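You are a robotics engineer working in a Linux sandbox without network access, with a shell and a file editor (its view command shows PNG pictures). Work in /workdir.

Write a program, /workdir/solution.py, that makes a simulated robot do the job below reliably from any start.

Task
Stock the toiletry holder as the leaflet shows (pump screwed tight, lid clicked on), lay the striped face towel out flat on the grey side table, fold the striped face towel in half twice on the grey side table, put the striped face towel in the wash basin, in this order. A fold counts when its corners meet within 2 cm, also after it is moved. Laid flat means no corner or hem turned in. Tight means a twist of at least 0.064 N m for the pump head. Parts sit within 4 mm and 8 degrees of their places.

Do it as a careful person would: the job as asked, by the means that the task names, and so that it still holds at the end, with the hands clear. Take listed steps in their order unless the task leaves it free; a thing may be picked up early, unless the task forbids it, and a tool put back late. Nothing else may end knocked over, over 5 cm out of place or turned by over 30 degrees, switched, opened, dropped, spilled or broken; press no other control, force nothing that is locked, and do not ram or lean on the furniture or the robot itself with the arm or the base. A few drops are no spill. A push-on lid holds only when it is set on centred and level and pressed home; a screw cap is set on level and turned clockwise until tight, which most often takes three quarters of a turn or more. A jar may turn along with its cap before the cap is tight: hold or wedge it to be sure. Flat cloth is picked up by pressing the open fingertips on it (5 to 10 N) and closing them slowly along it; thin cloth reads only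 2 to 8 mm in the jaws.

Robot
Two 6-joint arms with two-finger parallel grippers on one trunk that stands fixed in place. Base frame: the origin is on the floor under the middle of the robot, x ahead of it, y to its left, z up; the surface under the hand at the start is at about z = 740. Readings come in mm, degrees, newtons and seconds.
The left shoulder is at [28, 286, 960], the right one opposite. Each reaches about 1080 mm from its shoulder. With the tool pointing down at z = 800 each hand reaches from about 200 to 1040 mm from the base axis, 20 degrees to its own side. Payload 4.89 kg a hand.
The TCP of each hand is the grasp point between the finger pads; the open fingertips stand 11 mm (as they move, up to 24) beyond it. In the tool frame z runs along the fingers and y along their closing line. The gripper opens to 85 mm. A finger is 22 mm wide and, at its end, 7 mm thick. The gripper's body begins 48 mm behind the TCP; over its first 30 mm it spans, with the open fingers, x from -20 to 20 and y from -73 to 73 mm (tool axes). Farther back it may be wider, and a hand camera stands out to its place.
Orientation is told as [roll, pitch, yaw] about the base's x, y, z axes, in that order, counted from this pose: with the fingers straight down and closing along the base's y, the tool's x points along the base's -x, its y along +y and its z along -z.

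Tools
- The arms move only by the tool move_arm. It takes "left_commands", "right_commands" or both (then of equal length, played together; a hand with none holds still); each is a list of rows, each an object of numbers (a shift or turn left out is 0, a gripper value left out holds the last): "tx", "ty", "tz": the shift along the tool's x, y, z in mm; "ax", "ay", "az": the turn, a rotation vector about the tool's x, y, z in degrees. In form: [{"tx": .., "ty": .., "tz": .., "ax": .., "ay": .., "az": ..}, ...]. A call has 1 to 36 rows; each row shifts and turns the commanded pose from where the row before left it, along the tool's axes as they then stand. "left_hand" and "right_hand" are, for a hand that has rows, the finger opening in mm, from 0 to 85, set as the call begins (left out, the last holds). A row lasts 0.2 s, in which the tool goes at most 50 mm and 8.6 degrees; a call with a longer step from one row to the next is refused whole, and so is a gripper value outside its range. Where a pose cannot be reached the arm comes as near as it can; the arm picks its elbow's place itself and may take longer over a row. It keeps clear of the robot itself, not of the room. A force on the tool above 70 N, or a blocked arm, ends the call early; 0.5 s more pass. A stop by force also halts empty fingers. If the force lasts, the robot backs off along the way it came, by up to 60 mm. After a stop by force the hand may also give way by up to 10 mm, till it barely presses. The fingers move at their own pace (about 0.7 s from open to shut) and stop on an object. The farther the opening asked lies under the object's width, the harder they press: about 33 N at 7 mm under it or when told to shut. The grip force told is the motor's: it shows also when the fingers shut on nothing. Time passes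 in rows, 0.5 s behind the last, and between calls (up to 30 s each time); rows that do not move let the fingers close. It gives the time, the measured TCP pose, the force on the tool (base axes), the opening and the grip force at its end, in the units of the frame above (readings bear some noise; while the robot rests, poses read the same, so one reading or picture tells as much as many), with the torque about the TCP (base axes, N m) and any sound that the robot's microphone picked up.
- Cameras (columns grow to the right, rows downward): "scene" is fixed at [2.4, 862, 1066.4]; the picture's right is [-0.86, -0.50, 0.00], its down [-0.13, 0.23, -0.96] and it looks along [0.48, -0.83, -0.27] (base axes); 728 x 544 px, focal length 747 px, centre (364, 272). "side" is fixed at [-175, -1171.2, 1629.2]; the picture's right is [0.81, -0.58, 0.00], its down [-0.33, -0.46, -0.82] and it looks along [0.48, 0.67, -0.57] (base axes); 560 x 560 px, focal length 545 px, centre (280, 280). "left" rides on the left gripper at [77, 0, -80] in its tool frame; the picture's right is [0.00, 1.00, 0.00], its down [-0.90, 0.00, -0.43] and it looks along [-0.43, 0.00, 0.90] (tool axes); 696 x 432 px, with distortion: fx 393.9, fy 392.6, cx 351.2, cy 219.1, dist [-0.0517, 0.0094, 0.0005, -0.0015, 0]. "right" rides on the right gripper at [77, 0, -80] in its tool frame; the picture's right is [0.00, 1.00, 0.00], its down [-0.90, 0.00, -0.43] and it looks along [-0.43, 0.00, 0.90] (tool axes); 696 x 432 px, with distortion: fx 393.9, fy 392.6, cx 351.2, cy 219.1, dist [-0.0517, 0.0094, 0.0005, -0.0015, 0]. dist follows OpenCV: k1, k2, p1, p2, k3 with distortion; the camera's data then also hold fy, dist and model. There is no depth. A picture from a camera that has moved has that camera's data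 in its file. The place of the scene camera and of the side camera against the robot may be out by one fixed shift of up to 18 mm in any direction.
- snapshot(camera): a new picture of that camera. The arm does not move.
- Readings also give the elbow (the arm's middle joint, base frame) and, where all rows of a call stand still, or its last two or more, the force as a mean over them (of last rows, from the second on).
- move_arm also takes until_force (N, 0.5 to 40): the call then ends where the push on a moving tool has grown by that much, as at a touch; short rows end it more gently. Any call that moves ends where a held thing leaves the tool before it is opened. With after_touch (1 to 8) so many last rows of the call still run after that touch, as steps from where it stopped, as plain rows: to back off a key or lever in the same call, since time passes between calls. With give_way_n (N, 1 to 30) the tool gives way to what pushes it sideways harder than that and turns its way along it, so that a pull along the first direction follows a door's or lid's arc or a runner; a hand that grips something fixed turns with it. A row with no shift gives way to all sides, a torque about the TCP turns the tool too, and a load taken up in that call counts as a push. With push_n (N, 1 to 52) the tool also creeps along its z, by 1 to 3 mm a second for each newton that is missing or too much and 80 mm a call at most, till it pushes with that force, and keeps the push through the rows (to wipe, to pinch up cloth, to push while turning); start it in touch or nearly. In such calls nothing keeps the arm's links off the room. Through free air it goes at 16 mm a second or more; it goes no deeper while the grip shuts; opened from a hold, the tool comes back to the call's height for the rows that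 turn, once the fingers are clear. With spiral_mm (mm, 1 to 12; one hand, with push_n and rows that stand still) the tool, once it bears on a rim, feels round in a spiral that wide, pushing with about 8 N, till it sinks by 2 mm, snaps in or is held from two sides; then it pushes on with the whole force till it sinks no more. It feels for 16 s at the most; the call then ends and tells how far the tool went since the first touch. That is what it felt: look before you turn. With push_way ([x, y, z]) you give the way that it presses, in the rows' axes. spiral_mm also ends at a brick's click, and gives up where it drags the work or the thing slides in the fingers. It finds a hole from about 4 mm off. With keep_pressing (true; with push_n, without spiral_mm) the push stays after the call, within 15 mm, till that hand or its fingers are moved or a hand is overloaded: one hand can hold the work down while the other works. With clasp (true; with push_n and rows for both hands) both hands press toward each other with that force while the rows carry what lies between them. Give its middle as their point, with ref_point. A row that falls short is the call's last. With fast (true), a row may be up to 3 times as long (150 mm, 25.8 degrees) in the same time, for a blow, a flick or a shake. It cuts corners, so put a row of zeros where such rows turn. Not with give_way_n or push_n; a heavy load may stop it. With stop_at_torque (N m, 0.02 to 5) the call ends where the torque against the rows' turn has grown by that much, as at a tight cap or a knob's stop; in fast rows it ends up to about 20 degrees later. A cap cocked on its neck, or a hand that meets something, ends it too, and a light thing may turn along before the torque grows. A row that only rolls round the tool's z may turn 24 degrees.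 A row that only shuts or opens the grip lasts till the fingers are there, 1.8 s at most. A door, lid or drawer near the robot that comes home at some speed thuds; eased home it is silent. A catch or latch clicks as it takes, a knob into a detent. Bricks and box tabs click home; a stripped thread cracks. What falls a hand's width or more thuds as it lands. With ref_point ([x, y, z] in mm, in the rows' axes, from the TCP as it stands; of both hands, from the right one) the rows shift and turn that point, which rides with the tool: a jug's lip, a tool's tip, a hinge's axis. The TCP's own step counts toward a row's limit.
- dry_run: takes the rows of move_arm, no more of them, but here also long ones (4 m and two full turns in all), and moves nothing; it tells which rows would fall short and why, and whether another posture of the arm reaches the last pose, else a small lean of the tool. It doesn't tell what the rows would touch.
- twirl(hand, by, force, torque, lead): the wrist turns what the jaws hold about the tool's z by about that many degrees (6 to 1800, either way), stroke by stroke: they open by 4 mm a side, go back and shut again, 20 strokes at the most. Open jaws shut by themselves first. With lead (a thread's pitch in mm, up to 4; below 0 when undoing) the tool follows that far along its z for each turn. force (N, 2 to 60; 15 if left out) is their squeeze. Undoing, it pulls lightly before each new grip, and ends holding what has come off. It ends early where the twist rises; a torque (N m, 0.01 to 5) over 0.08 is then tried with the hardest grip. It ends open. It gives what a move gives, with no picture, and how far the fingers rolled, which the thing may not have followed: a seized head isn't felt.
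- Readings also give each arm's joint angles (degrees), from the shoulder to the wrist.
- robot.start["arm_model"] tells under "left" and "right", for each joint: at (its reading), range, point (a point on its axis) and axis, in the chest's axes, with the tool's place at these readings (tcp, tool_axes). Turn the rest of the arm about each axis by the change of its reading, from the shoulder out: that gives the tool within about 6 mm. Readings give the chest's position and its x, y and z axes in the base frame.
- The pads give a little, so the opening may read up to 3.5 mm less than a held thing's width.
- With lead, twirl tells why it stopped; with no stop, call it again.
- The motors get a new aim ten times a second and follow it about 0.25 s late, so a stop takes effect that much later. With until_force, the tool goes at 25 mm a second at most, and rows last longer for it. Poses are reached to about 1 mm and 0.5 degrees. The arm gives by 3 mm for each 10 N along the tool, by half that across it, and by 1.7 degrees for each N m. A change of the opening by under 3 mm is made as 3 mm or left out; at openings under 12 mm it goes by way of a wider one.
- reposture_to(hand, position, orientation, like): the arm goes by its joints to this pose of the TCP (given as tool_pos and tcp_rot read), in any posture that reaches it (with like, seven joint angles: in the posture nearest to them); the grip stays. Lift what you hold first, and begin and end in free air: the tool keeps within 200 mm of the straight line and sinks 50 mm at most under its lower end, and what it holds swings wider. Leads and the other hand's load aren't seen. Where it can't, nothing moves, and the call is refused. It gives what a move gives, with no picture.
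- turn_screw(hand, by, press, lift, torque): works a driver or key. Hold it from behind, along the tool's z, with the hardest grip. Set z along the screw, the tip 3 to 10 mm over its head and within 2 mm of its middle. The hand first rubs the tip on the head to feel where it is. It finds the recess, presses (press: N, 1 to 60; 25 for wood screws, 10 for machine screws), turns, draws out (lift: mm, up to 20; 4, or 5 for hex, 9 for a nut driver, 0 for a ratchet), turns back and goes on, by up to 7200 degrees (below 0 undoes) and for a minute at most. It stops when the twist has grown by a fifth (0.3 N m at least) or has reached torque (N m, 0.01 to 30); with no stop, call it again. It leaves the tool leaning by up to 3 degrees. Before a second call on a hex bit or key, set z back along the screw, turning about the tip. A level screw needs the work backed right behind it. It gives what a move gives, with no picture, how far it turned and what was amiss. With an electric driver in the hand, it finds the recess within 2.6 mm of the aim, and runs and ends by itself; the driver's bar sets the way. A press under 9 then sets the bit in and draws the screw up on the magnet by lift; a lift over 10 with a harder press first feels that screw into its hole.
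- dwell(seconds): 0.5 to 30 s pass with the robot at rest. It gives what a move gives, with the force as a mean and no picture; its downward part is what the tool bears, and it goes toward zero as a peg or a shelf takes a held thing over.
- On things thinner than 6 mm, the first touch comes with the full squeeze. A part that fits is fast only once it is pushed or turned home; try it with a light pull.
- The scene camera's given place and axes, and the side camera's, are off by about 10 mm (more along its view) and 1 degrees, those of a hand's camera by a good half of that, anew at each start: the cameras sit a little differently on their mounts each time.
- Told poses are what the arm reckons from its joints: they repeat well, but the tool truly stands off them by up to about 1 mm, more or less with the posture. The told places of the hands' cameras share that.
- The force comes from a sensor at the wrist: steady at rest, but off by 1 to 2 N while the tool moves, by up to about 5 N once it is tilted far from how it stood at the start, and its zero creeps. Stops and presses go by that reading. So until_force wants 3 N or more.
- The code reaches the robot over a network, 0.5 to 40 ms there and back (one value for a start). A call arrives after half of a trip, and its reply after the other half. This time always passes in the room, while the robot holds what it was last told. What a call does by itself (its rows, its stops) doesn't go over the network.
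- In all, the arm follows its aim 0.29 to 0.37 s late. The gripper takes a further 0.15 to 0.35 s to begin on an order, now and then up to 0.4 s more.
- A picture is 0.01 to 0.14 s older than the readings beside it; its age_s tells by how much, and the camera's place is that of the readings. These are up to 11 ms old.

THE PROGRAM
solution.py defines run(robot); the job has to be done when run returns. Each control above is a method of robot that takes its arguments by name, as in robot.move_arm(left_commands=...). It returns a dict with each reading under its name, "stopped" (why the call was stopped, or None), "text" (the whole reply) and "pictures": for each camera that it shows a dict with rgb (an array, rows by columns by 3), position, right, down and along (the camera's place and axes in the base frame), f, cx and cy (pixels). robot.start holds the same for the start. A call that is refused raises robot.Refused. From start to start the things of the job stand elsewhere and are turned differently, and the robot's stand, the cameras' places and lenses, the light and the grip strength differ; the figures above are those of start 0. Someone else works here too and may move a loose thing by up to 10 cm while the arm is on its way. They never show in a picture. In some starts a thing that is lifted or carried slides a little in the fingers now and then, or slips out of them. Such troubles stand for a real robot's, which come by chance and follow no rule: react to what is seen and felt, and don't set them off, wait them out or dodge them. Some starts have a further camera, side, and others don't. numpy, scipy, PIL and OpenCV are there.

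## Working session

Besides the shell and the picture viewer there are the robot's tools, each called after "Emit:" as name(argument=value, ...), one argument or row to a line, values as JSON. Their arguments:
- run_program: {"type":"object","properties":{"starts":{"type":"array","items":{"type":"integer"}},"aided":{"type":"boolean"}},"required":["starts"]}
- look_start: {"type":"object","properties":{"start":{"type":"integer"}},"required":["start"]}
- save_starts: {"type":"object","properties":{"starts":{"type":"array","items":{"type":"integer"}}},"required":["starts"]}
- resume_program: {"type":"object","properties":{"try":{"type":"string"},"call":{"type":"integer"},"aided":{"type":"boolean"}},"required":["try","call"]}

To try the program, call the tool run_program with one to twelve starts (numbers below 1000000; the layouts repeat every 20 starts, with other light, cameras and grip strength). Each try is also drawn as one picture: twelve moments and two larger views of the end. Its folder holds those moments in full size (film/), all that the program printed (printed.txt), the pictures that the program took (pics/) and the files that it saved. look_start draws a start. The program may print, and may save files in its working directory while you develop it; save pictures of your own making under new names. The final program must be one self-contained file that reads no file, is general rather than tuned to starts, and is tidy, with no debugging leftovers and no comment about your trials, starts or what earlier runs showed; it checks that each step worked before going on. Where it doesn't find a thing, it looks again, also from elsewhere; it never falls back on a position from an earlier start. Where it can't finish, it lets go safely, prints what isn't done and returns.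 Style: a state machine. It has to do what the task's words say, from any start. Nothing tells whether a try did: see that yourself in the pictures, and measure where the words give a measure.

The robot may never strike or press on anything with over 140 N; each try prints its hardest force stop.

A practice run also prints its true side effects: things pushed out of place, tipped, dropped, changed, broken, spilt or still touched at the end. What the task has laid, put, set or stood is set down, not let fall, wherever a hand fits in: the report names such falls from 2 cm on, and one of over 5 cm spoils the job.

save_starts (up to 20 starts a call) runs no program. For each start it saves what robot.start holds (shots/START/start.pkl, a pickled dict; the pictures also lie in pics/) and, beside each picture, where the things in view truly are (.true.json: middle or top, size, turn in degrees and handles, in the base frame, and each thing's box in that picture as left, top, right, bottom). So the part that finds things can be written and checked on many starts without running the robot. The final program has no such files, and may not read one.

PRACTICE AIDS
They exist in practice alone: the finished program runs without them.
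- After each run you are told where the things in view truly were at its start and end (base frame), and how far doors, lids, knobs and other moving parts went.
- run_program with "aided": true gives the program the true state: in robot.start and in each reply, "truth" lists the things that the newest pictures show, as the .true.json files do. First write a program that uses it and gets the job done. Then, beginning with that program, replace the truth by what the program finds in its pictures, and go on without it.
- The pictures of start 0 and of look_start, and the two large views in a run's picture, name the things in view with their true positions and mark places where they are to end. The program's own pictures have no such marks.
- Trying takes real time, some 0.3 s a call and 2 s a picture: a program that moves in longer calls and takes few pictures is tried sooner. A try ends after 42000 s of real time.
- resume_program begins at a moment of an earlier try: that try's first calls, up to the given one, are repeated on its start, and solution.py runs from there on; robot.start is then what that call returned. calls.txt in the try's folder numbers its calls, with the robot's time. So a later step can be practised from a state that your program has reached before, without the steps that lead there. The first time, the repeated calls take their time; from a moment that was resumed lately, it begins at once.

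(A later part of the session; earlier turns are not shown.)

Emit:
run_program(
  starts=[21,22,25,31,32,35,36,37,23,27,28,29],
  aided=true,
)

```text
start 21: the program ran to its end; ended at 403 s after 261 calls; force stops 0; side effects: none; picture: runs/015_start21/film.png
truly, at the start (base frame, mm): toiletry holder middle [510.0, 225.0, 763.0], turned -90.0 degrees; body wash bottle middle [370.0, 323.0, 787.0], turned 42.0 degrees; soap dish middle [390.0, 145.0, 755.0], turned -90.0 degrees; guest soap middle [287.0, 339.0, 757.0], turned -54.0 degrees; sipping beaker middle [260.0, 106.0, 781.0], turned 82.0 degrees; pump head middle [415.0, 254.0, 764.0], turned 8.0 degrees; spout lid middle [290.0, 224.0, 761.0], turned -90.0 degrees; striped face towel middle [466.0, -134.0, 765.0], its own corners [[530.0, -21.0, 743.0], [462.0, -179.0, 742.0], [507.0, -246.0, 743.0], [373.0, -8.0, 746.0]], 28% lying open; grey side table top [560.0, -120.0, 740.0], turned -90.0 degrees; basin top [471.0, -450.0, 744.0], turned -84.0 degrees; green school t-shirt middle [728.0, 245.0, 772.0], its own corners (two of the hem, then the upper outer ends) [[649.0, 240.0, 741.0], [721.0, 248.0, 741.0], [777.0, 146.0, 741.0], [673.0, 322.0, 741.0]], the middle of its top edge [812.0, 222.0, 745.0], 20% lying open; spiral notebook middle [745.0, 550.0, 783.0], turned -180.0 degrees; bed bath leaflet middle [784.0, -130.0, 873.0], turned -87.0 degrees; pump stand middle [390.0, 231.0, 771.0], turned -90.0 degrees; toiletry board middle [410.0, 225.0, 743.0], turned -90.0 degrees; wash basin middle [471.0, -450.0, 765.0], turned -84.0 degrees
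truly, at the end (base frame, mm): toiletry holder middle [511.0, 225.0, 763.0], turned -90.0 degrees; body wash bottle middle [511.0, 305.0, 796.0], turned -2.0 degrees; soap dish middle [511.0, 230.0, 764.0], turned -90.0 degrees; guest soap middle [512.0, 230.0, 778.0], turned 90.0 degrees; sipping beaker middle [510.0, 151.0, 790.0], turned 53.0 degrees; pump head middle [514.0, 304.0, 826.0], turned 77.0 degrees; spout lid middle [510.0, 151.0, 832.0], turned -98.0 degrees; striped face towel middle [466.0, -134.0, 765.0], its own corners [[530.0, -21.0, 743.0], [462.0, -179.0, 742.0], [507.0, -246.0, 743.0], [373.0, -8.0, 746.0]], 28% lying open; grey side table top [560.0, -120.0, 740.0], turned -90.0 degrees; basin top [471.0, -450.0, 744.0], turned -84.0 degrees; pump stand middle [391.0, 231.0, 771.0], turned -92.0 degrees; toiletry board middle [410.0, 225.0, 743.0], turned -90.0 degrees; green school t-shirt middle [728.0, 245.0, 772.0], its own corners (two of the hem, then the upper outer ends) [[649.0, 240.0, 741.0], [721.0, 248.0, 741.0], [777.0, 146.0, 741.0], [673.0, 322.0, 741.0]], the middle of its top edge [812.0, 222.0, 745.0], 20% lying open; wash basin middle [471.0, -450.0, 765.0], turned -84.0 degrees
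take the fingers met something on the way to the pump
take the dish is not where it was

start 22: the program ran to its end; ended at 350 s after 230 calls; force stops 0; side effects: none; picture: runs/015_start22/film.png
truly, at the start (base frame, mm): toiletry holder middle [570.0, 323.0, 763.0], turned -95.0 degrees; body wash bottle middle [471.0, 436.0, 787.0], turned -109.0 degrees; soap dish middle [444.0, 253.0, 755.0], turned -95.0 degrees; guest soap middle [299.0, 435.0, 755.0], turned -22.0 degrees; sipping beaker middle [320.0, 240.0, 781.0], turned -166.0 degrees; pump head middle [437.0, 318.0, 765.0], turned -29.0 degrees; spout lid middle [316.0, 326.0, 761.0], turned -112.0 degrees; striped face towel middle [499.0, -30.0, 765.0], its own corners [[581.0, 46.0, 743.0], [495.0, -81.0, 742.0], [531.0, -145.0, 743.0], [419.0, 98.0, 746.0]], 28% lying open; grey side table top [610.0, -20.0, 740.0], turned -90.0 degrees; basin top [490.0, -395.0, 744.0], turned -90.0 degrees; pump stand middle [451.0, 339.0, 771.0], turned -95.0 degrees; bed bath leaflet middle [775.0, -18.0, 873.0], turned -85.0 degrees; toiletry board middle [470.0, 331.0, 743.0], turned -95.0 degrees; green school t-shirt middle [778.0, 344.0, 772.0], its own corners (two of the hem, then the upper outer ends) [[699.0, 340.0, 741.0], [771.0, 348.0, 741.0], [827.0, 246.0, 741.0], [723.0, 421.0, 741.0]], the middle of its top edge [862.0, 321.0, 745.0], 20% lying open; wash basin middle [490.0, -395.0, 765.0], turned -90.0 degrees
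truly, at the end (base frame, mm): toiletry holder middle [570.0, 323.0, 763.0], turned -95.0 degrees; body wash bottle middle [577.0, 403.0, 796.0], turned 173.0 degrees; soap dish middle [571.0, 328.0, 764.0], turned -95.0 degrees; guest soap middle [572.0, 327.0, 778.0], turned 86.0 degrees; sipping beaker middle [565.0, 249.0, 790.0], turned -159.0 degrees; pump head middle [575.0, 407.0, 826.0], turned -154.0 degrees; spout lid middle [565.0, 249.0, 832.0], turned -123.0 degrees; striped face towel middle [499.0, -30.0, 765.0], its own corners [[581.0, 46.0, 743.0], [495.0, -81.0, 742.0], [531.0, -145.0, 743.0], [419.0, 98.0, 746.0]], 28% lying open; grey side table top [610.0, -20.0, 740.0], turned -90.0 degrees; basin top [490.0, -395.0, 744.0], turned -90.0 degrees; pump stand middle [451.0, 339.0, 771.0], turned -94.0 degrees; toiletry board middle [470.0, 331.0, 743.0], turned -95.0 degrees; green school t-shirt middle [778.0, 344.0, 772.0], its own corners (two of the hem, then the upper outer ends) [[699.0, 340.0, 741.0], [771.0, 348.0, 741.0], [827.0, 246.0, 741.0], [723.0, 421.0, 741.0]], the middle of its top edge [862.0, 321.0, 745.0], 20% lying open; wash basin middle [490.0, -395.0, 765.0], turned -90.0 degrees

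start 25: the program ran to its end; ended at 339 s after 213 calls; force stops 0; side effects: none; picture: runs/015_start25/film.png
truly, at the start (base frame, mm): toiletry holder middle [614.0, 356.0, 763.0], turned 101.0 degrees; body wash bottle middle [505.0, 463.0, 787.0], turned -63.0 degrees; soap dish middle [490.0, 295.0, 755.0], turned -90.0 degrees; guest soap middle [426.0, 485.0, 757.0], turned 171.0 degrees; sipping beaker middle [388.0, 290.0, 781.0], turned -90.0 degrees; pump head middle [484.0, 381.0, 785.0], turned -90.0 degrees; spout lid middle [402.0, 372.0, 761.0], turned -90.0 degrees; striped face towel middle [544.0, 32.0, 765.0], its own corners [[618.0, 129.0, 743.0], [541.0, -15.0, 742.0], [577.0, -83.0, 743.0], [463.0, 169.0, 746.0]], 28% lying open; grey side table top [660.0, 30.0, 740.0], turned -90.0 degrees; basin top [512.0, -315.0, 744.0], turned -79.0 degrees; pump stand middle [490.0, 381.0, 771.0], turned -90.0 degrees; toiletry board middle [510.0, 375.0, 743.0], turned -90.0 degrees; bed bath leaflet middle [890.0, 25.0, 873.0], turned -92.0 degrees; wash basin middle [512.0, -315.0, 765.0], turned -79.0 degrees
truly, at the end (base frame, mm): toiletry holder middle [615.0, 356.0, 763.0], turned 101.0 degrees; body wash bottle middle [630.0, 277.0, 796.0], turned -81.0 degrees; soap dish middle [616.0, 351.0, 764.0], turned -79.0 degrees; guest soap middle [616.0, 350.0, 778.0], turned 101.0 degrees; sipping beaker middle [602.0, 429.0, 790.0], turned -139.0 degrees; pump head middle [626.0, 279.0, 826.0], turned -107.0 degrees; spout lid middle [602.0, 429.0, 832.0], turned -95.0 degrees; striped face towel middle [544.0, 32.0, 765.0], its own corners [[618.0, 129.0, 743.0], [541.0, -15.0, 742.0], [577.0, -83.0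, 743.0], [463.0, 169.0, 746.0]], 28% lying open; grey side table top [660.0, 30.0, 740.0], turned -90.0 degrees; basin top [512.0, -315.0, 744.0], turned -79.0 degrees; pump stand middle [490.0, 381.0, 771.0], turned -90.0 degrees; toiletry board middle [510.0, 375.0, 743.0], turned -90.0 degrees; green school t-shirt middle [828.0, 394.0, 772.0], its own corners (two of the hem, then the upper outer ends) [[749.0, 390.0, 741.0], [821.0, 398.0, 741.0], [877.0, 296.0, 741.0], [773.0, 471.0, 741.0]], the middle of its top edge [912.0, 371.0, 745.0], 20% lying open; wash basin middle [512.0, -315.0, 765.0], turned -79.0 degrees

start 31: the program ran to its end; ended at 378 s after 242 calls; force stops 0; side effects: none; picture: runs/015_start31/film.png
truly, at the start (base frame, mm): toiletry holder middle [539.0, 254.0, 762.0], turned 76.0 degrees; body wash bottle middle [426.0, 420.0, 787.0], turned 72.0 degrees; soap dish middle [385.0, 249.0, 755.0], turned -92.0 degrees; guest soap middle [266.0, 419.0, 757.0], turned 142.0 degrees; sipping beaker middle [534.0, 433.0, 781.0], turned 37.0 degrees; pump head middle [417.0, 313.0, 758.0], turned -48.0 degrees; spout lid middle [317.0, 324.0, 761.0], turned 167.0 degrees; striped face towel middle [466.0, -34.0, 765.0], its own corners [[530.0, 79.0, 743.0], [462.0, -79.0, 742.0], [507.0, -146.0, 743.0], [373.0, 92.0, 746.0]], 28% lying open; grey side table top [560.0, -20.0, 740.0], turned -90.0 degrees; basin top [405.0, -347.0, 744.0], turned -91.0 degrees; green school t-shirt middle [728.0, 345.0, 772.0], its own corners (two of the hem, then the upper outer ends) [[649.0, 340.0, 741.0], [721.0, 348.0, 741.0], [777.0, 246.0, 741.0], [673.0, 422.0, 741.0]], the middle of its top edge [812.0, 322.0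, 745.0], 20% lying open; bed bath leaflet middle [773.0, -10.0, 873.0], turned -93.0 degrees; pump stand middle [388.0, 335.0, 771.0], turned -92.0 degrees; toiletry board middle [408.0, 328.0, 743.0], turned -92.0 degrees; wash basin middle [405.0, -347.0, 765.0], turned -91.0 degrees; spiral notebook middle [745.0, 650.0, 783.0], turned -180.0 degrees
truly, at the end (base frame, mm): toiletry holder middle [539.0, 253.0, 761.0], turned 76.0 degrees; body wash bottle middle [520.0, 174.0, 793.0], turned -16.0 degrees; soap dish middle [538.0, 248.0, 762.0], turned -104.0 degrees; guest soap middle [538.0, 248.0, 776.0], turned -103.0 degrees; sipping beaker middle [558.0, 324.0, 790.0], turned -35.0 degrees; pump head middle [521.0, 178.0, 823.0], turned 171.0 degrees; spout lid middle [558.0, 324.0, 831.0], turned 170.0 degrees; striped face towel middle [466.0, -34.0, 765.0], its own corners [[530.0, 79.0, 743.0], [462.0, -79.0, 742.0], [507.0, -146.0, 743.0], [373.0, 92.0, 746.0]], 28% lying open; grey side table top [560.0, -20.0, 740.0], turned -90.0 degrees; basin top [405.0, -347.0, 744.0], turned -91.0 degrees; pump stand middle [388.0, 335.0, 771.0], turned -92.0 degrees; toiletry board middle [408.0, 328.0, 743.0], turned -92.0 degrees; green school t-shirt middle [728.0, 345.0, 772.0], its own corners (two of the hem, then the upper outer ends) [[649.0, 340.0, 741.0], [721.0, 348.0, 741.0], [777.0, 246.0, 741.0], [673.0, 422.0, 741.0]], the middle of its top edge [812.0, 322.0, 745.0], 20% lying open; wash basin middle [405.0, -347.0, 765.0], turned -91.0 degrees; bed bath leaflet middle [773.0, -10.0, 873.0], turned -93.0 degrees

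start 32: the program ran to its end; ended at 376 s after 236 calls; force stops 0; side effects: none; picture: runs/015_start32/film.png
truly, at the start (base frame, mm): toiletry holder middle [571.0, 325.0, 763.0], turned -91.0 degrees; body wash bottle middle [489.0, 439.0, 787.0], turned 81.0 degrees; soap dish middle [450.0, 247.0, 755.0], turned -91.0 degrees; guest soap middle [357.0, 408.0, 757.0], turned -91.0 degrees; sipping beaker middle [348.0, 243.0, 781.0], turned -91.0 degrees; pump head middle [442.0, 298.0, 764.0], turned -162.0 degrees; spout lid middle [351.0, 327.0, 761.0], turned -91.0 degrees; striped face towel middle [504.0, -15.0, 764.0], its own corners [[574.0, 92.0, 743.0], [497.0, -60.0, 742.0], [531.0, -130.0, 743.0], [420.0, 105.0, 746.0]], 27% lying open; grey side table top [610.0, -20.0, 740.0], turned -90.0 degrees; basin top [523.0, -365.0, 744.0], turned -92.0 degrees; pump stand middle [451.0, 333.0, 771.0], turned -91.0 degrees; toiletry board middle [471.0, 326.0, 743.0], turned -91.0 degrees; bed bath leaflet middle [791.0, -10.0, 873.0], turned -95.0 degrees; wash basin middle [523.0, -365.0, 765.0], turned -92.0 degrees; green school t-shirt middle [778.0, 344.0, 772.0], its own corners (two of the hem, then the upper outer ends) [[699.0, 340.0, 741.0], [771.0, 348.0, 741.0], [827.0, 246.0, 741.0], [723.0, 421.0, 741.0]], the middle of its top edge [862.0, 321.0, 745.0], 20% lying open
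truly, at the end (base frame, mm): toiletry holder middle [571.0, 325.0, 763.0], turned -91.0 degrees; body wash bottle middle [572.0, 405.0, 796.0], turned -3.0 degrees; soap dish middle [572.0, 330.0, 764.0], turned 90.0 degrees; guest soap middle [572.0, 330.0, 778.0], turned -91.0 degrees; sipping beaker middle [570.0, 252.0, 790.0], turned -144.0 degrees; pump head middle [570.0, 409.0, 826.0], turned -150.0 degrees; spout lid middle [570.0, 252.0, 832.0], turned -108.0 degrees; striped face towel middle [504.0, -15.0, 764.0], its own corners [[574.0, 92.0, 743.0], [497.0, -60.0, 742.0], [531.0, -130.0, 743.0], [420.0, 105.0, 746.0]], 27% lying open; grey side table top [610.0, -20.0, 740.0], turned -90.0 degrees; basin top [523.0, -365.0, 744.0], turned -92.0 degrees; pump stand middle [451.0, 333.0, 771.0], turned -91.0 degrees; toiletry board middle [471.0, 326.0, 743.0], turned -91.0 degrees; green school t-shirt middle [778.0, 344.0, 772.0], its own corners (two of the hem, then the upper outer ends) [[699.0, 340.0, 741.0], [771.0, 348.0, 741.0], [827.0, 246.0, 741.0], [723.0, 421.0, 741.0]], the middle of its top edge [862.0, 321.0, 745.0], 20% lying open; wash basin middle [523.0, -365.0, 765.0], turned -92.0 degrees; bed bath leaflet middle [791.0, -10.0, 873.0], turned -95.0 degrees

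start 35: the program ran to its end; ended at 387 s after 233 calls; force stops 0; side effects: none; picture: runs/015_start35/film.png
truly, at the start (base frame, mm): toiletry holder middle [601.0, 291.0, 763.0], turned -79.0 degrees; body wash bottle middle [487.0, 361.0, 787.0], turned -120.0 degrees; soap dish middle [440.0, 195.0, 755.0], turned -90.0 degrees; guest soap middle [307.0, 362.0, 757.0], turned -137.0 degrees; sipping beaker middle [338.0, 190.0, 781.0], turned -90.0 degrees; pump head middle [464.0, 296.0, 764.0], turned 125.0 degrees; spout lid middle [325.0, 271.0, 761.0], turned 46.0 degrees; striped face towel middle [474.0, -57.0, 764.0], its own corners [[549.0, 40.0, 743.0], [476.0, -102.0, 742.0], [510.0, -164.0, 747.0], [411.0, 80.0, 746.0]], 27% lying open; grey side table top [610.0, -70.0, 740.0], turned -90.0 degrees; basin top [528.0, -429.0, 744.0], turned -94.0 degrees; pump stand middle [440.0, 281.0, 771.0], turned -90.0 degrees; toiletry board middle [460.0, 275.0, 743.0], turned -90.0 degrees; wash basin middle [528.0, -429.0, 765.0], turned -94.0 degrees; bed bath leaflet middle [810.0, -76.0, 873.0], turned -84.0 degrees; green school t-shirt middle [778.0, 294.0, 772.0], its own corners (two of the hem, then the upper outer ends) [[699.0, 290.0, 741.0], [771.0, 298.0, 741.0], [827.0, 196.0, 741.0], [723.0, 371.0, 741.0]], the middle of its top edge [862.0, 271.0, 745.0], 20% lying open; spiral notebook middle [795.0, 600.0, 783.0], turned -180.0 degrees
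truly, at the end (base frame, mm): toiletry holder middle [595.0, 289.0, 763.0], turned -79.0 degrees; body wash bottle middle [580.0, 367.0, 796.0], turned -170.0 degrees; soap dish middle [594.0, 294.0, 764.0], turned -80.0 degrees; guest soap middle [479.0, 196.0, 757.0], turned -45.0 degrees; sipping beaker middle [339.0, 190.0, 781.0], turned -90.0 degrees; pump head middle [584.0, 366.0, 826.0], turned 73.0 degrees; spout lid middle [325.0, 271.0, 761.0], turned 46.0 degrees; striped face towel middle [474.0, -57.0, 764.0], its own corners [[549.0, 40.0, 743.0], [476.0, -102.0, 742.0], [510.0, -164.0, 747.0], [411.0, 80.0, 746.0]], 27% lying open; grey side table top [610.0, -70.0, 740.0], turned -90.0 degrees; basin top [528.0, -429.0, 744.0], turned -94.0 degrees; pump stand middle [440.0, 281.0, 771.0], turned -90.0 degrees; toiletry board middle [460.0, 275.0, 743.0], turned -90.0 degrees; green school t-shirt middle [778.0, 294.0, 772.0], its own corners (two of the hem, then the upper outer ends) [[699.0, 290.0, 741.0], [771.0, 298.0, 741.0], [827.0, 196.0, 741.0], [723.0, 371.0, 741.0]], the middle of its top edge [862.0, 271.0, 745.0], 20% lying open; wash basin middle [528.0, -429.0, 765.0], turned -94.0 degrees; bed bath leaflet middle [810.0, -76.0, 873.0], turned -84.0 degrees
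take the hand was stopped: stopped in row 4 (left hand): the held thing left the tool; the commanded pose is now the measured one
bring the hand was stopped: stopped in row 8 (left hand): the held thing left the tool; the commanded pose is now the measured one
seat the pump does not go into its seat
bring the hand was stopped: stopped in row 5 (left hand): the held thing left the tool; the commanded pose is now the measured one
take the dish is not where it was
take the hand was stopped: stopped in row 4 (left hand): the held thing left the tool; the commanded pose is now the measured one

start 36: the program ran to its end; ended at 463 s after 287 calls; force stops 0; side effects: none; picture: runs/015_start36/film.png
truly, at the start (base frame, mm): toiletry holder middle [590.0, 376.0, 763.0], turned -108.0 degrees; body wash bottle middle [420.0, 485.0, 787.0], turned 127.0 degrees; soap dish middle [440.0, 295.0, 755.0], turned -90.0 degrees; guest soap middle [308.0, 462.0, 757.0], turned -118.0 degrees; sipping beaker middle [313.0, 243.0, 779.0], turned -72.0 degrees; pump head middle [428.0, 357.0, 763.0], turned -32.0 degrees; spout lid middle [340.0, 374.0, 761.0], turned -90.0 degrees; striped face towel middle [483.0, 27.0, 764.0], its own corners [[543.0, 140.0, 743.0], [479.0, -20.0, 742.0], [521.0, -87.0, 743.0], [397.0, 157.0, 746.0]], 29% lying open; grey side table top [610.0, 30.0, 740.0], turned -90.0 degrees; basin top [587.0, -338.0, 744.0], turned -91.0 degrees; bed bath leaflet middle [741.0, 19.0, 873.0], turned -89.0 degrees; pump stand middle [440.0, 381.0, 771.0], turned -90.0 degrees; toiletry board middle [460.0, 375.0, 743.0], turned -90.0 degrees; green school t-shirt middle [778.0, 394.0, 772.0], its own corners (two of the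 hem, then the upper outer ends) [[699.0, 390.0, 741.0], [771.0, 398.0, 741.0], [827.0, 296.0, 741.0], [723.0, 471.0, 741.0]], the middle of its top edge [862.0, 371.0, 745.0], 20% lying open; wash basin middle [587.0, -338.0, 765.0], turned -91.0 degrees
truly, at the end (base frame, mm): toiletry holder middle [591.0, 377.0, 763.0], turned -110.0 degrees; body wash bottle middle [618.0, 452.0, 796.0], turned 158.0 degrees; soap dish middle [593.0, 379.0, 767.0], turned -110.0 degrees; guest soap middle [597.0, 381.0, 781.0], turned -110.0 degrees; sipping beaker middle [567.0, 307.0, 790.0], turned -105.0 degrees; pump head middle [617.0, 456.0, 826.0], turned -161.0 degrees; spout lid middle [567.0, 307.0, 832.0], turned -109.0 degrees; striped face towel middle [483.0, 27.0, 764.0], its own corners [[543.0, 140.0, 743.0], [479.0, -20.0, 742.0], [521.0, -87.0, 743.0], [397.0, 157.0, 746.0]], 29% lying open; grey side table top [610.0, 30.0, 740.0], turned -90.0 degrees; basin top [587.0, -338.0, 744.0], turned -91.0 degrees; pump stand middle [440.0, 381.0, 771.0], turned -90.0 degrees; toiletry board middle [460.0, 375.0, 743.0], turned -90.0 degrees; green school t-shirt middle [778.0, 394.0, 772.0], its own corners (two of the hem, then the upper outer ends) [[699.0, 390.0, 741.0], [771.0, 398.0, 741.0], [827.0, 296.0, 741.0], [723.0, 471.0, 741.0]], the middle of its top edge [862.0, 371.0, 745.0], 20% lying open; wash basin middle [587.0, -338.0, 765.0], turned -91.0 degrees; spiral notebook middle [795.0, 700.0, 783.0], turned -180.0 degrees
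truly, parts that move: art kit box left front ear turns from 90 (shut) to 0 (open) degrees: -0 at the start, -0 to -0 on the way, -0 at the end
take the fingers met something on the way to the pump
seat the pump does not go into its seat

start 37: the program ran to its end; ended at 310 s after 192 calls; force stops 0; side effects: none; picture: runs/015_start37/film.png
truly, at the start (base frame, mm): toiletry holder middle [660.0, 325.0, 763.0], turned -90.0 degrees; body wash bottle middle [529.0, 428.0, 787.0], turned -156.0 degrees; soap dish middle [531.0, 262.0, 755.0], turned 92.0 degrees; guest soap middle [424.0, 410.0, 757.0], turned 147.0 degrees; sipping beaker middle [403.0, 223.0, 781.0], turned 80.0 degrees; pump head middle [534.0, 331.0, 785.0], turned -90.0 degrees; spout lid middle [422.0, 323.0, 761.0], turned -107.0 degrees; striped face towel middle [615.0, -49.0, 765.0], its own corners [[678.0, 63.0, 743.0], [612.0, -96.0, 742.0], [653.0, -161.0, 743.0], [522.0, 79.0, 746.0]], 28% lying open; grey side table top [710.0, -20.0, 740.0], turned -90.0 degrees; basin top [601.0, -377.0, 744.0], turned -94.0 degrees; wash basin middle [601.0, -377.0, 765.0], turned -94.0 degrees; pump stand middle [540.0, 331.0, 771.0], turned -90.0 degrees; toiletry board middle [560.0, 325.0, 743.0], turned -90.0 degrees; bed bath leaflet middle [850.0, -9.0, 873.0], turned -88.0 degrees
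truly, at the end (base frame, mm): toiletry holder middle [660.0, 325.0, 763.0], turned -90.0 degrees; body wash bottle middle [660.0, 405.0, 796.0], turned 178.0 degrees; soap dish middle [660.0, 331.0, 764.0], turned 90.0 degrees; guest soap middle [659.0, 331.0, 778.0], turned 90.0 degrees; sipping beaker middle [661.0, 252.0, 790.0], turned 100.0 degrees; pump head middle [656.0, 405.0, 826.0], turned -84.0 degrees; spout lid middle [661.0, 252.0, 832.0], turned -118.0 degrees; striped face towel middle [615.0, -49.0, 765.0], its own corners [[678.0, 63.0, 743.0], [612.0, -96.0, 742.0], [653.0, -161.0, 743.0], [522.0, 79.0, 746.0]], 28% lying open; grey side table top [710.0, -20.0, 740.0], turned -90.0 degrees; basin top [601.0, -377.0, 744.0], turned -94.0 degrees; pump stand middle [540.0, 331.0, 771.0], turned -90.0 degrees; toiletry board middle [560.0, 325.0, 743.0], turned -90.0 degrees; green school t-shirt middle [878.0, 344.0, 772.0], its own corners (two of the hem, then the upper outer ends) [[799.0, 340.0, 741.0], [871.0, 348.0, 741.0], [927.0, 246.0, 741.0], [823.0, 421.0, 741.0]], the middle of its top edge [962.0, 321.0, 745.0], 20% lying open; wash basin middle [601.0, -377.0, 765.0], turned -94.0 degrees; bed bath leaflet middle [850.0, -9.0, 873.0], turned -88.0 degrees

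start 23: the program ran to its end; ended at 314 s after 192 calls; force stops 0; side effects: none; picture: runs/015_start23/film.png
truly, at the start (base frame, mm): toiletry holder middle [656.0, 205.0, 761.0], turned -93.0 degrees; body wash bottle middle [496.0, 388.0, 787.0], turned -75.0 degrees; soap dish middle [512.0, 211.0, 755.0], turned 76.0 degrees; guest soap middle [357.0, 162.0, 757.0], turned -19.0 degrees; sipping beaker middle [623.0, 374.0, 781.0], turned -122.0 degrees; pump head middle [520.0, 305.0, 758.0], turned -162.0 degrees; spout lid middle [354.0, 286.0, 761.0], turned 141.0 degrees; striped face towel middle [568.0, -63.0, 765.0], its own corners [[642.0, 39.0, 743.0], [569.0, -107.0, 742.0], [618.0, -165.0, 746.0], [507.0, 82.0, 746.0]], 28% lying open; grey side table top [660.0, -70.0, 740.0], turned -90.0 degrees; basin top [511.0, -422.0, 744.0], turned -89.0 degrees; pump stand middle [488.0, 289.0, 771.0], turned -91.0 degrees; toiletry board middle [508.0, 282.0, 743.0], turned -91.0 degrees; green school t-shirt middle [828.0, 294.0, 772.0], its own corners (two of the hem, then the upper outer ends) [[749.0, 290.0, 741.0], [821.0, 298.0, 741.0], [877.0, 196.0, 741.0], [773.0, 371.0, 741.0]], the middle of its top edge [912.0, 271.0, 745.0], 20% lying open; wash basin middle [511.0, -422.0, 765.0], turned -89.0 degrees; bed bath leaflet middle [861.0, -43.0, 873.0], turned -93.0 degrees
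truly, at the end (base frame, mm): toiletry holder middle [657.0, 205.0, 761.0], turned -91.0 degrees; body wash bottle middle [661.0, 285.0, 794.0], turned -93.0 degrees; soap dish middle [657.0, 211.0, 762.0], turned 89.0 degrees; guest soap middle [658.0, 210.0, 776.0], turned 89.0 degrees; sipping beaker middle [657.0, 131.0, 788.0], turned 166.0 degrees; pump head middle [664.0, 289.0, 824.0], turned 169.0 degrees; spout lid middle [660.0, 131.0, 829.0], turned 122.0 degrees; striped face towel middle [568.0, -63.0, 765.0], its own corners [[642.0, 39.0, 743.0], [569.0, -107.0, 742.0], [618.0, -165.0, 746.0], [507.0, 82.0, 746.0]], 28% lying open; grey side table top [660.0, -70.0, 740.0], turned -90.0 degrees; basin top [511.0, -422.0, 744.0], turned -89.0 degrees; green school t-shirt middle [828.0, 294.0, 772.0], its own corners (two of the hem, then the upper outer ends) [[749.0, 290.0, 741.0], [821.0, 298.0, 741.0], [877.0, 196.0, 741.0], [773.0, 371.0, 741.0]], the middle of its top edge [912.0, 271.0, 745.0], 20% lying open; pump stand middle [488.0, 289.0, 771.0], turned -91.0 degrees; toiletry board middle [508.0, 282.0, 743.0], turned -91.0 degrees; bed bath leaflet middle [861.0, -43.0, 873.0], turned -93.0 degrees; wash basin middle [511.0, -422.0, 765.0], turned -89.0 degrees
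truly, parts that move: art kit box inner wall turns from 90 (shut) to 0 (open) degrees: -0 at the start, -0 to -0 on the way, -0 at the end; art kit box front wall turns from 90 (shut) to 0 (open) degrees: -0 at the start, -0 to -0 on the way, -0 at the end; art kit box back wall turns from 90 (shut) to 0 (open) degrees: -0 at the start, -0 to -0 on the way, -0 at the end

start 27: the program ran to its end; ended at 330 s after 203 calls; force stops 0; side effects: none; picture: runs/015_start27/film.png
truly, at the start (base frame, mm): toiletry holder middle [603.0, 314.0, 762.0], turned 83.0 degrees; body wash bottle middle [478.0, 372.0, 787.0], turned -170.0 degrees; soap dish middle [490.0, 195.0, 755.0], turned -90.0 degrees; guest soap middle [378.0, 392.0, 757.0], turned -84.0 degrees; sipping beaker middle [337.0, 178.0, 779.0], turned 29.0 degrees; pump head middle [464.0, 285.0, 765.0], turned 145.0 degrees; spout lid middle [402.0, 275.0, 761.0], turned -176.0 degrees; striped face towel middle [532.0, -88.0, 765.0], its own corners [[589.0, 22.0, 743.0], [528.0, -136.0, 742.0], [576.0, -199.0, 743.0], [443.0, 38.0, 746.0]], 28% lying open; grey side table top [660.0, -70.0, 740.0], turned -90.0 degrees; basin top [563.0, -417.0, 744.0], turned -95.0 degrees; pump stand middle [490.0, 281.0, 771.0], turned -90.0 degrees; toiletry board middle [510.0, 275.0, 743.0], turned -90.0 degrees; bed bath leaflet middle [879.0, -57.0, 873.0], turned -89.0 degrees; green school t-shirt middle [828.0, 294.0, 772.0], its own corners (two of the hem, then the upper outer ends) [[749.0, 290.0, 741.0], [821.0, 298.0, 741.0], [877.0, 196.0, 741.0], [773.0, 371.0, 741.0]], the middle of its top edge [912.0, 271.0, 745.0], 20% lying open; wash basin middle [563.0, -417.0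, 765.0], turned -95.0 degrees
truly, at the end (base frame, mm): toiletry holder middle [604.0, 315.0, 762.0], turned 84.0 degrees; body wash bottle middle [595.0, 236.0, 796.0], turned 171.0 degrees; soap dish middle [604.0, 310.0, 763.0], turned -96.0 degrees; guest soap middle [605.0, 311.0, 777.0], turned -96.0 degrees; sipping beaker middle [612.0, 389.0, 787.0], turned 7.0 degrees; pump head middle [594.0, 240.0, 826.0], turned -172.0 degrees; spout lid middle [612.0, 390.0, 829.0], turned -164.0 degrees; striped face towel middle [532.0, -88.0, 765.0], its own corners [[589.0, 22.0, 743.0], [528.0, -136.0, 742.0], [576.0, -199.0, 743.0], [443.0, 38.0, 746.0]], 28% lying open; grey side table top [660.0, -70.0, 740.0], turned -90.0 degrees; basin top [563.0, -417.0, 744.0], turned -95.0 degrees; pump stand middle [490.0, 281.0, 771.0], turned -90.0 degrees; toiletry board middle [510.0, 275.0, 743.0], turned -90.0 degrees; green school t-shirt middle [828.0, 294.0, 772.0], its own corners (two of the hem, then the upper outer ends) [[749.0, 290.0, 741.0], [821.0, 298.0, 741.0], [877.0, 196.0, 741.0], [773.0, 371.0, 741.0]], the middle of its top edge [912.0, 271.0, 745.0], 20% lying open; wash basin middle [563.0, -417.0, 765.0], turned -95.0 degrees
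truly, parts that move: art kit box left front ear turns from 90 (shut) to 0 (open) degrees: -0 at the start, -0 to -0 on the way, -0 at the end

start 28: the program ran to its end; ended at 342 s after 207 calls; force stops 0; side effects: none; picture: runs/015_start28/film.png
truly, at the start (base frame, mm): toiletry holder middle [613.0, 282.0, 763.0], turned -88.0 degrees; body wash bottle middle [517.0, 375.0, 787.0], turned 35.0 degrees; soap dish middle [495.0, 198.0, 755.0], turned -88.0 degrees; guest soap middle [401.0, 383.0, 757.0], turned 13.0 degrees; sipping beaker middle [396.0, 145.0, 779.0], turned 19.0 degrees; pump head middle [526.0, 290.0, 758.0], turned 113.0 degrees; spout lid middle [393.0, 274.0, 761.0], turned -88.0 degrees; striped face towel middle [541.0, -73.0, 765.0], its own corners [[612.0, 32.0, 743.0], [535.0, -119.0, 742.0], [580.0, -183.0, 743.0], [452.0, 58.0, 746.0]], 27% lying open; grey side table top [660.0, -70.0, 740.0], turned -90.0 degrees; basin top [525.0, -393.0, 744.0], turned -80.0 degrees; green school t-shirt middle [828.0, 295.0, 772.0], its own corners (two of the hem, then the upper outer ends) [[749.0, 290.0, 741.0], [821.0, 298.0, 741.0], [877.0, 196.0, 741.0], [773.0, 372.0, 741.0]], the middle of its top edge [912.0, 272.0, 745.0], 20% lying open; wash basin middle [525.0, -393.0, 765.0], turned -80.0 degrees; pump stand middle [492.0, 284.0, 771.0], turned -88.0 degrees; bed bath leaflet middle [889.0, -51.0, 873.0], turned -90.0 degrees; toiletry board middle [513.0, 279.0, 743.0], turned -88.0 degrees; spiral notebook middle [845.0, 600.0, 783.0], turned -180.0 degrees
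truly, at the end (base frame, mm): toiletry holder middle [613.0, 282.0, 763.0], turned -88.0 degrees; body wash bottle middle [611.0, 362.0, 796.0], turned 90.0 degrees; soap dish middle [613.0, 288.0, 764.0], turned 92.0 degrees; guest soap middle [613.0, 289.0, 778.0], turned -89.0 degrees; sipping beaker middle [615.0, 208.0, 790.0], turned 41.0 degrees; pump head middle [611.0, 366.0, 826.0], turned 171.0 degrees; spout lid middle [615.0, 208.0, 832.0], turned -104.0 degrees; striped face towel middle [541.0, -73.0, 765.0], its own corners [[612.0, 32.0, 743.0], [535.0, -119.0, 742.0], [580.0, -183.0, 743.0], [452.0, 58.0, 746.0]], 27% lying open; grey side table top [660.0, -70.0, 740.0], turned -90.0 degrees; basin top [525.0, -393.0, 744.0], turned -80.0 degrees; pump stand middle [493.0, 285.0, 771.0], turned -88.0 degrees; toiletry board middle [513.0, 279.0, 743.0], turned -88.0 degrees; green school t-shirt middle [828.0, 295.0, 772.0], its own corners (two of the hem, then the upper outer ends) [[749.0, 290.0, 741.0], [821.0, 298.0, 741.0], [877.0, 196.0, 741.0], [773.0, 372.0, 741.0]], the middle of its top edge [912.0, 272.0, 745.0], 20% lying open; wash basin middle [525.0, -393.0, 765.0], turned -80.0 degrees
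take the hand was stopped: stopped in row 4 (left hand): the held thing left the tool; the commanded pose is now the measured one

start 29: the program ran to its end; ended at 297 s after 193 calls; force stops 0; side effects: none; picture: runs/015_start29/film.png
truly, at the start (base frame, mm): toiletry holder middle [639.0, 380.0, 763.0], turned -88.0 degrees; body wash bottle middle [468.0, 482.0, 787.0], turned -178.0 degrees; soap dish middle [522.0, 295.0, 755.0], turned -88.0 degrees; guest soap middle [379.0, 462.0, 757.0], turned 21.0 degrees; sipping beaker middle [384.0, 289.0, 781.0], turned 29.0 degrees; pump head middle [553.0, 361.0, 760.0], turned -22.0 degrees; spout lid middle [419.0, 370.0, 761.0], turned -88.0 degrees; striped face towel middle [563.0, -5.0, 765.0], its own corners [[621.0, 104.0, 743.0], [559.0, -53.0, 742.0], [606.0, -117.0, 743.0], [475.0, 127.0, 746.0]], 28% lying open; grey side table top [660.0, 30.0, 740.0], turned -90.0 degrees; basin top [565.0, -318.0, 744.0], turned -85.0 degrees; pump stand middle [519.0, 381.0, 771.0], turned -88.0 degrees; toiletry board middle [539.0, 376.0, 743.0], turned -88.0 degrees; bed bath leaflet middle [845.0, 35.0, 873.0], turned -85.0 degrees; wash basin middle [565.0, -318.0, 765.0], turned -85.0 degrees; green school t-shirt middle [828.0, 394.0, 772.0], its own corners (two of the hem, then the upper outer ends) [[749.0, 390.0, 741.0], [821.0, 398.0, 741.0], [877.0, 296.0, 741.0], [773.0, 471.0, 741.0]], the middle of its top edge [912.0, 371.0, 745.0], 20% lying open
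truly, at the end (base frame, mm): toiletry holder middle [639.0, 380.0, 763.0], turned -87.0 degrees; body wash bottle middle [635.0, 460.0, 796.0], turned 90.0 degrees; soap dish middle [639.0, 385.0, 764.0], turned -88.0 degrees; guest soap middle [639.0, 385.0, 778.0], turned 93.0 degrees; sipping beaker middle [642.0, 307.0, 790.0], turned -19.0 degrees; pump head middle [639.0, 459.0, 826.0], turned 68.0 degrees; spout lid middle [642.0, 307.0, 832.0], turned -99.0 degrees; striped face towel middle [563.0, -5.0, 765.0], its own corners [[621.0, 104.0, 743.0], [559.0, -53.0, 742.0], [606.0, -117.0, 743.0], [475.0, 127.0, 746.0]], 28% lying open; grey side table top [660.0, 30.0, 740.0], turned -90.0 degrees; basin top [565.0, -318.0, 744.0], turned -85.0 degrees; pump stand middle [519.0, 381.0, 771.0], turned -88.0 degrees; toiletry board middle [539.0, 376.0, 743.0], turned -88.0 degrees; green school t-shirt middle [828.0, 394.0, 772.0], its own corners (two of the hem, then the upper outer ends) [[749.0, 390.0, 741.0], [821.0, 398.0, 741.0], [877.0, 296.0, 741.0], [773.0, 471.0, 741.0]], the middle of its top edge [912.0, 371.0, 745.0], 20% lying open; wash basin middle [565.0, -318.0, 765.0], turned -85.0 degrees; spiral notebook middle [845.0, 700.0, 783.0], turned -180.0 degrees
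truly, parts that move: art kit box left side turns from 90 (shut) to 0 (open) degrees: 0 at the start, 0 to 0 on the way, 0 at the end
```

```bash
cd /workdir && ls && wc -l prog/*
```

```text
ba.json
ba.py
build.sh
dev_tail.py
devlib.py
dims.py
dims2.py
dv.py
ed.py
lg.py
lib.py
mont.py
nts.py
o1.txt
o2.txt
pics
prog
rectv.py
runs
shots
solution.py
src
start0
t1.py
t2.py
t3.py
t4.py
t5.py
t_cal.py
t_dry.py
t_find.py
t_hold.py
t_plan.py
t_table.py
times.py
truth.py
v
x.py
x1.py
   82 prog/00_head.py
  142 prog/10_shapes.py
  163 prog/20_vision.py
  154 prog/25_parts.py
  133 prog/30_table.py
  146 prog/40_robot.py
  158 prog/50_plan.py
  158 prog/55_scene.py
  351 prog/60_stock.py
 1487 total
```

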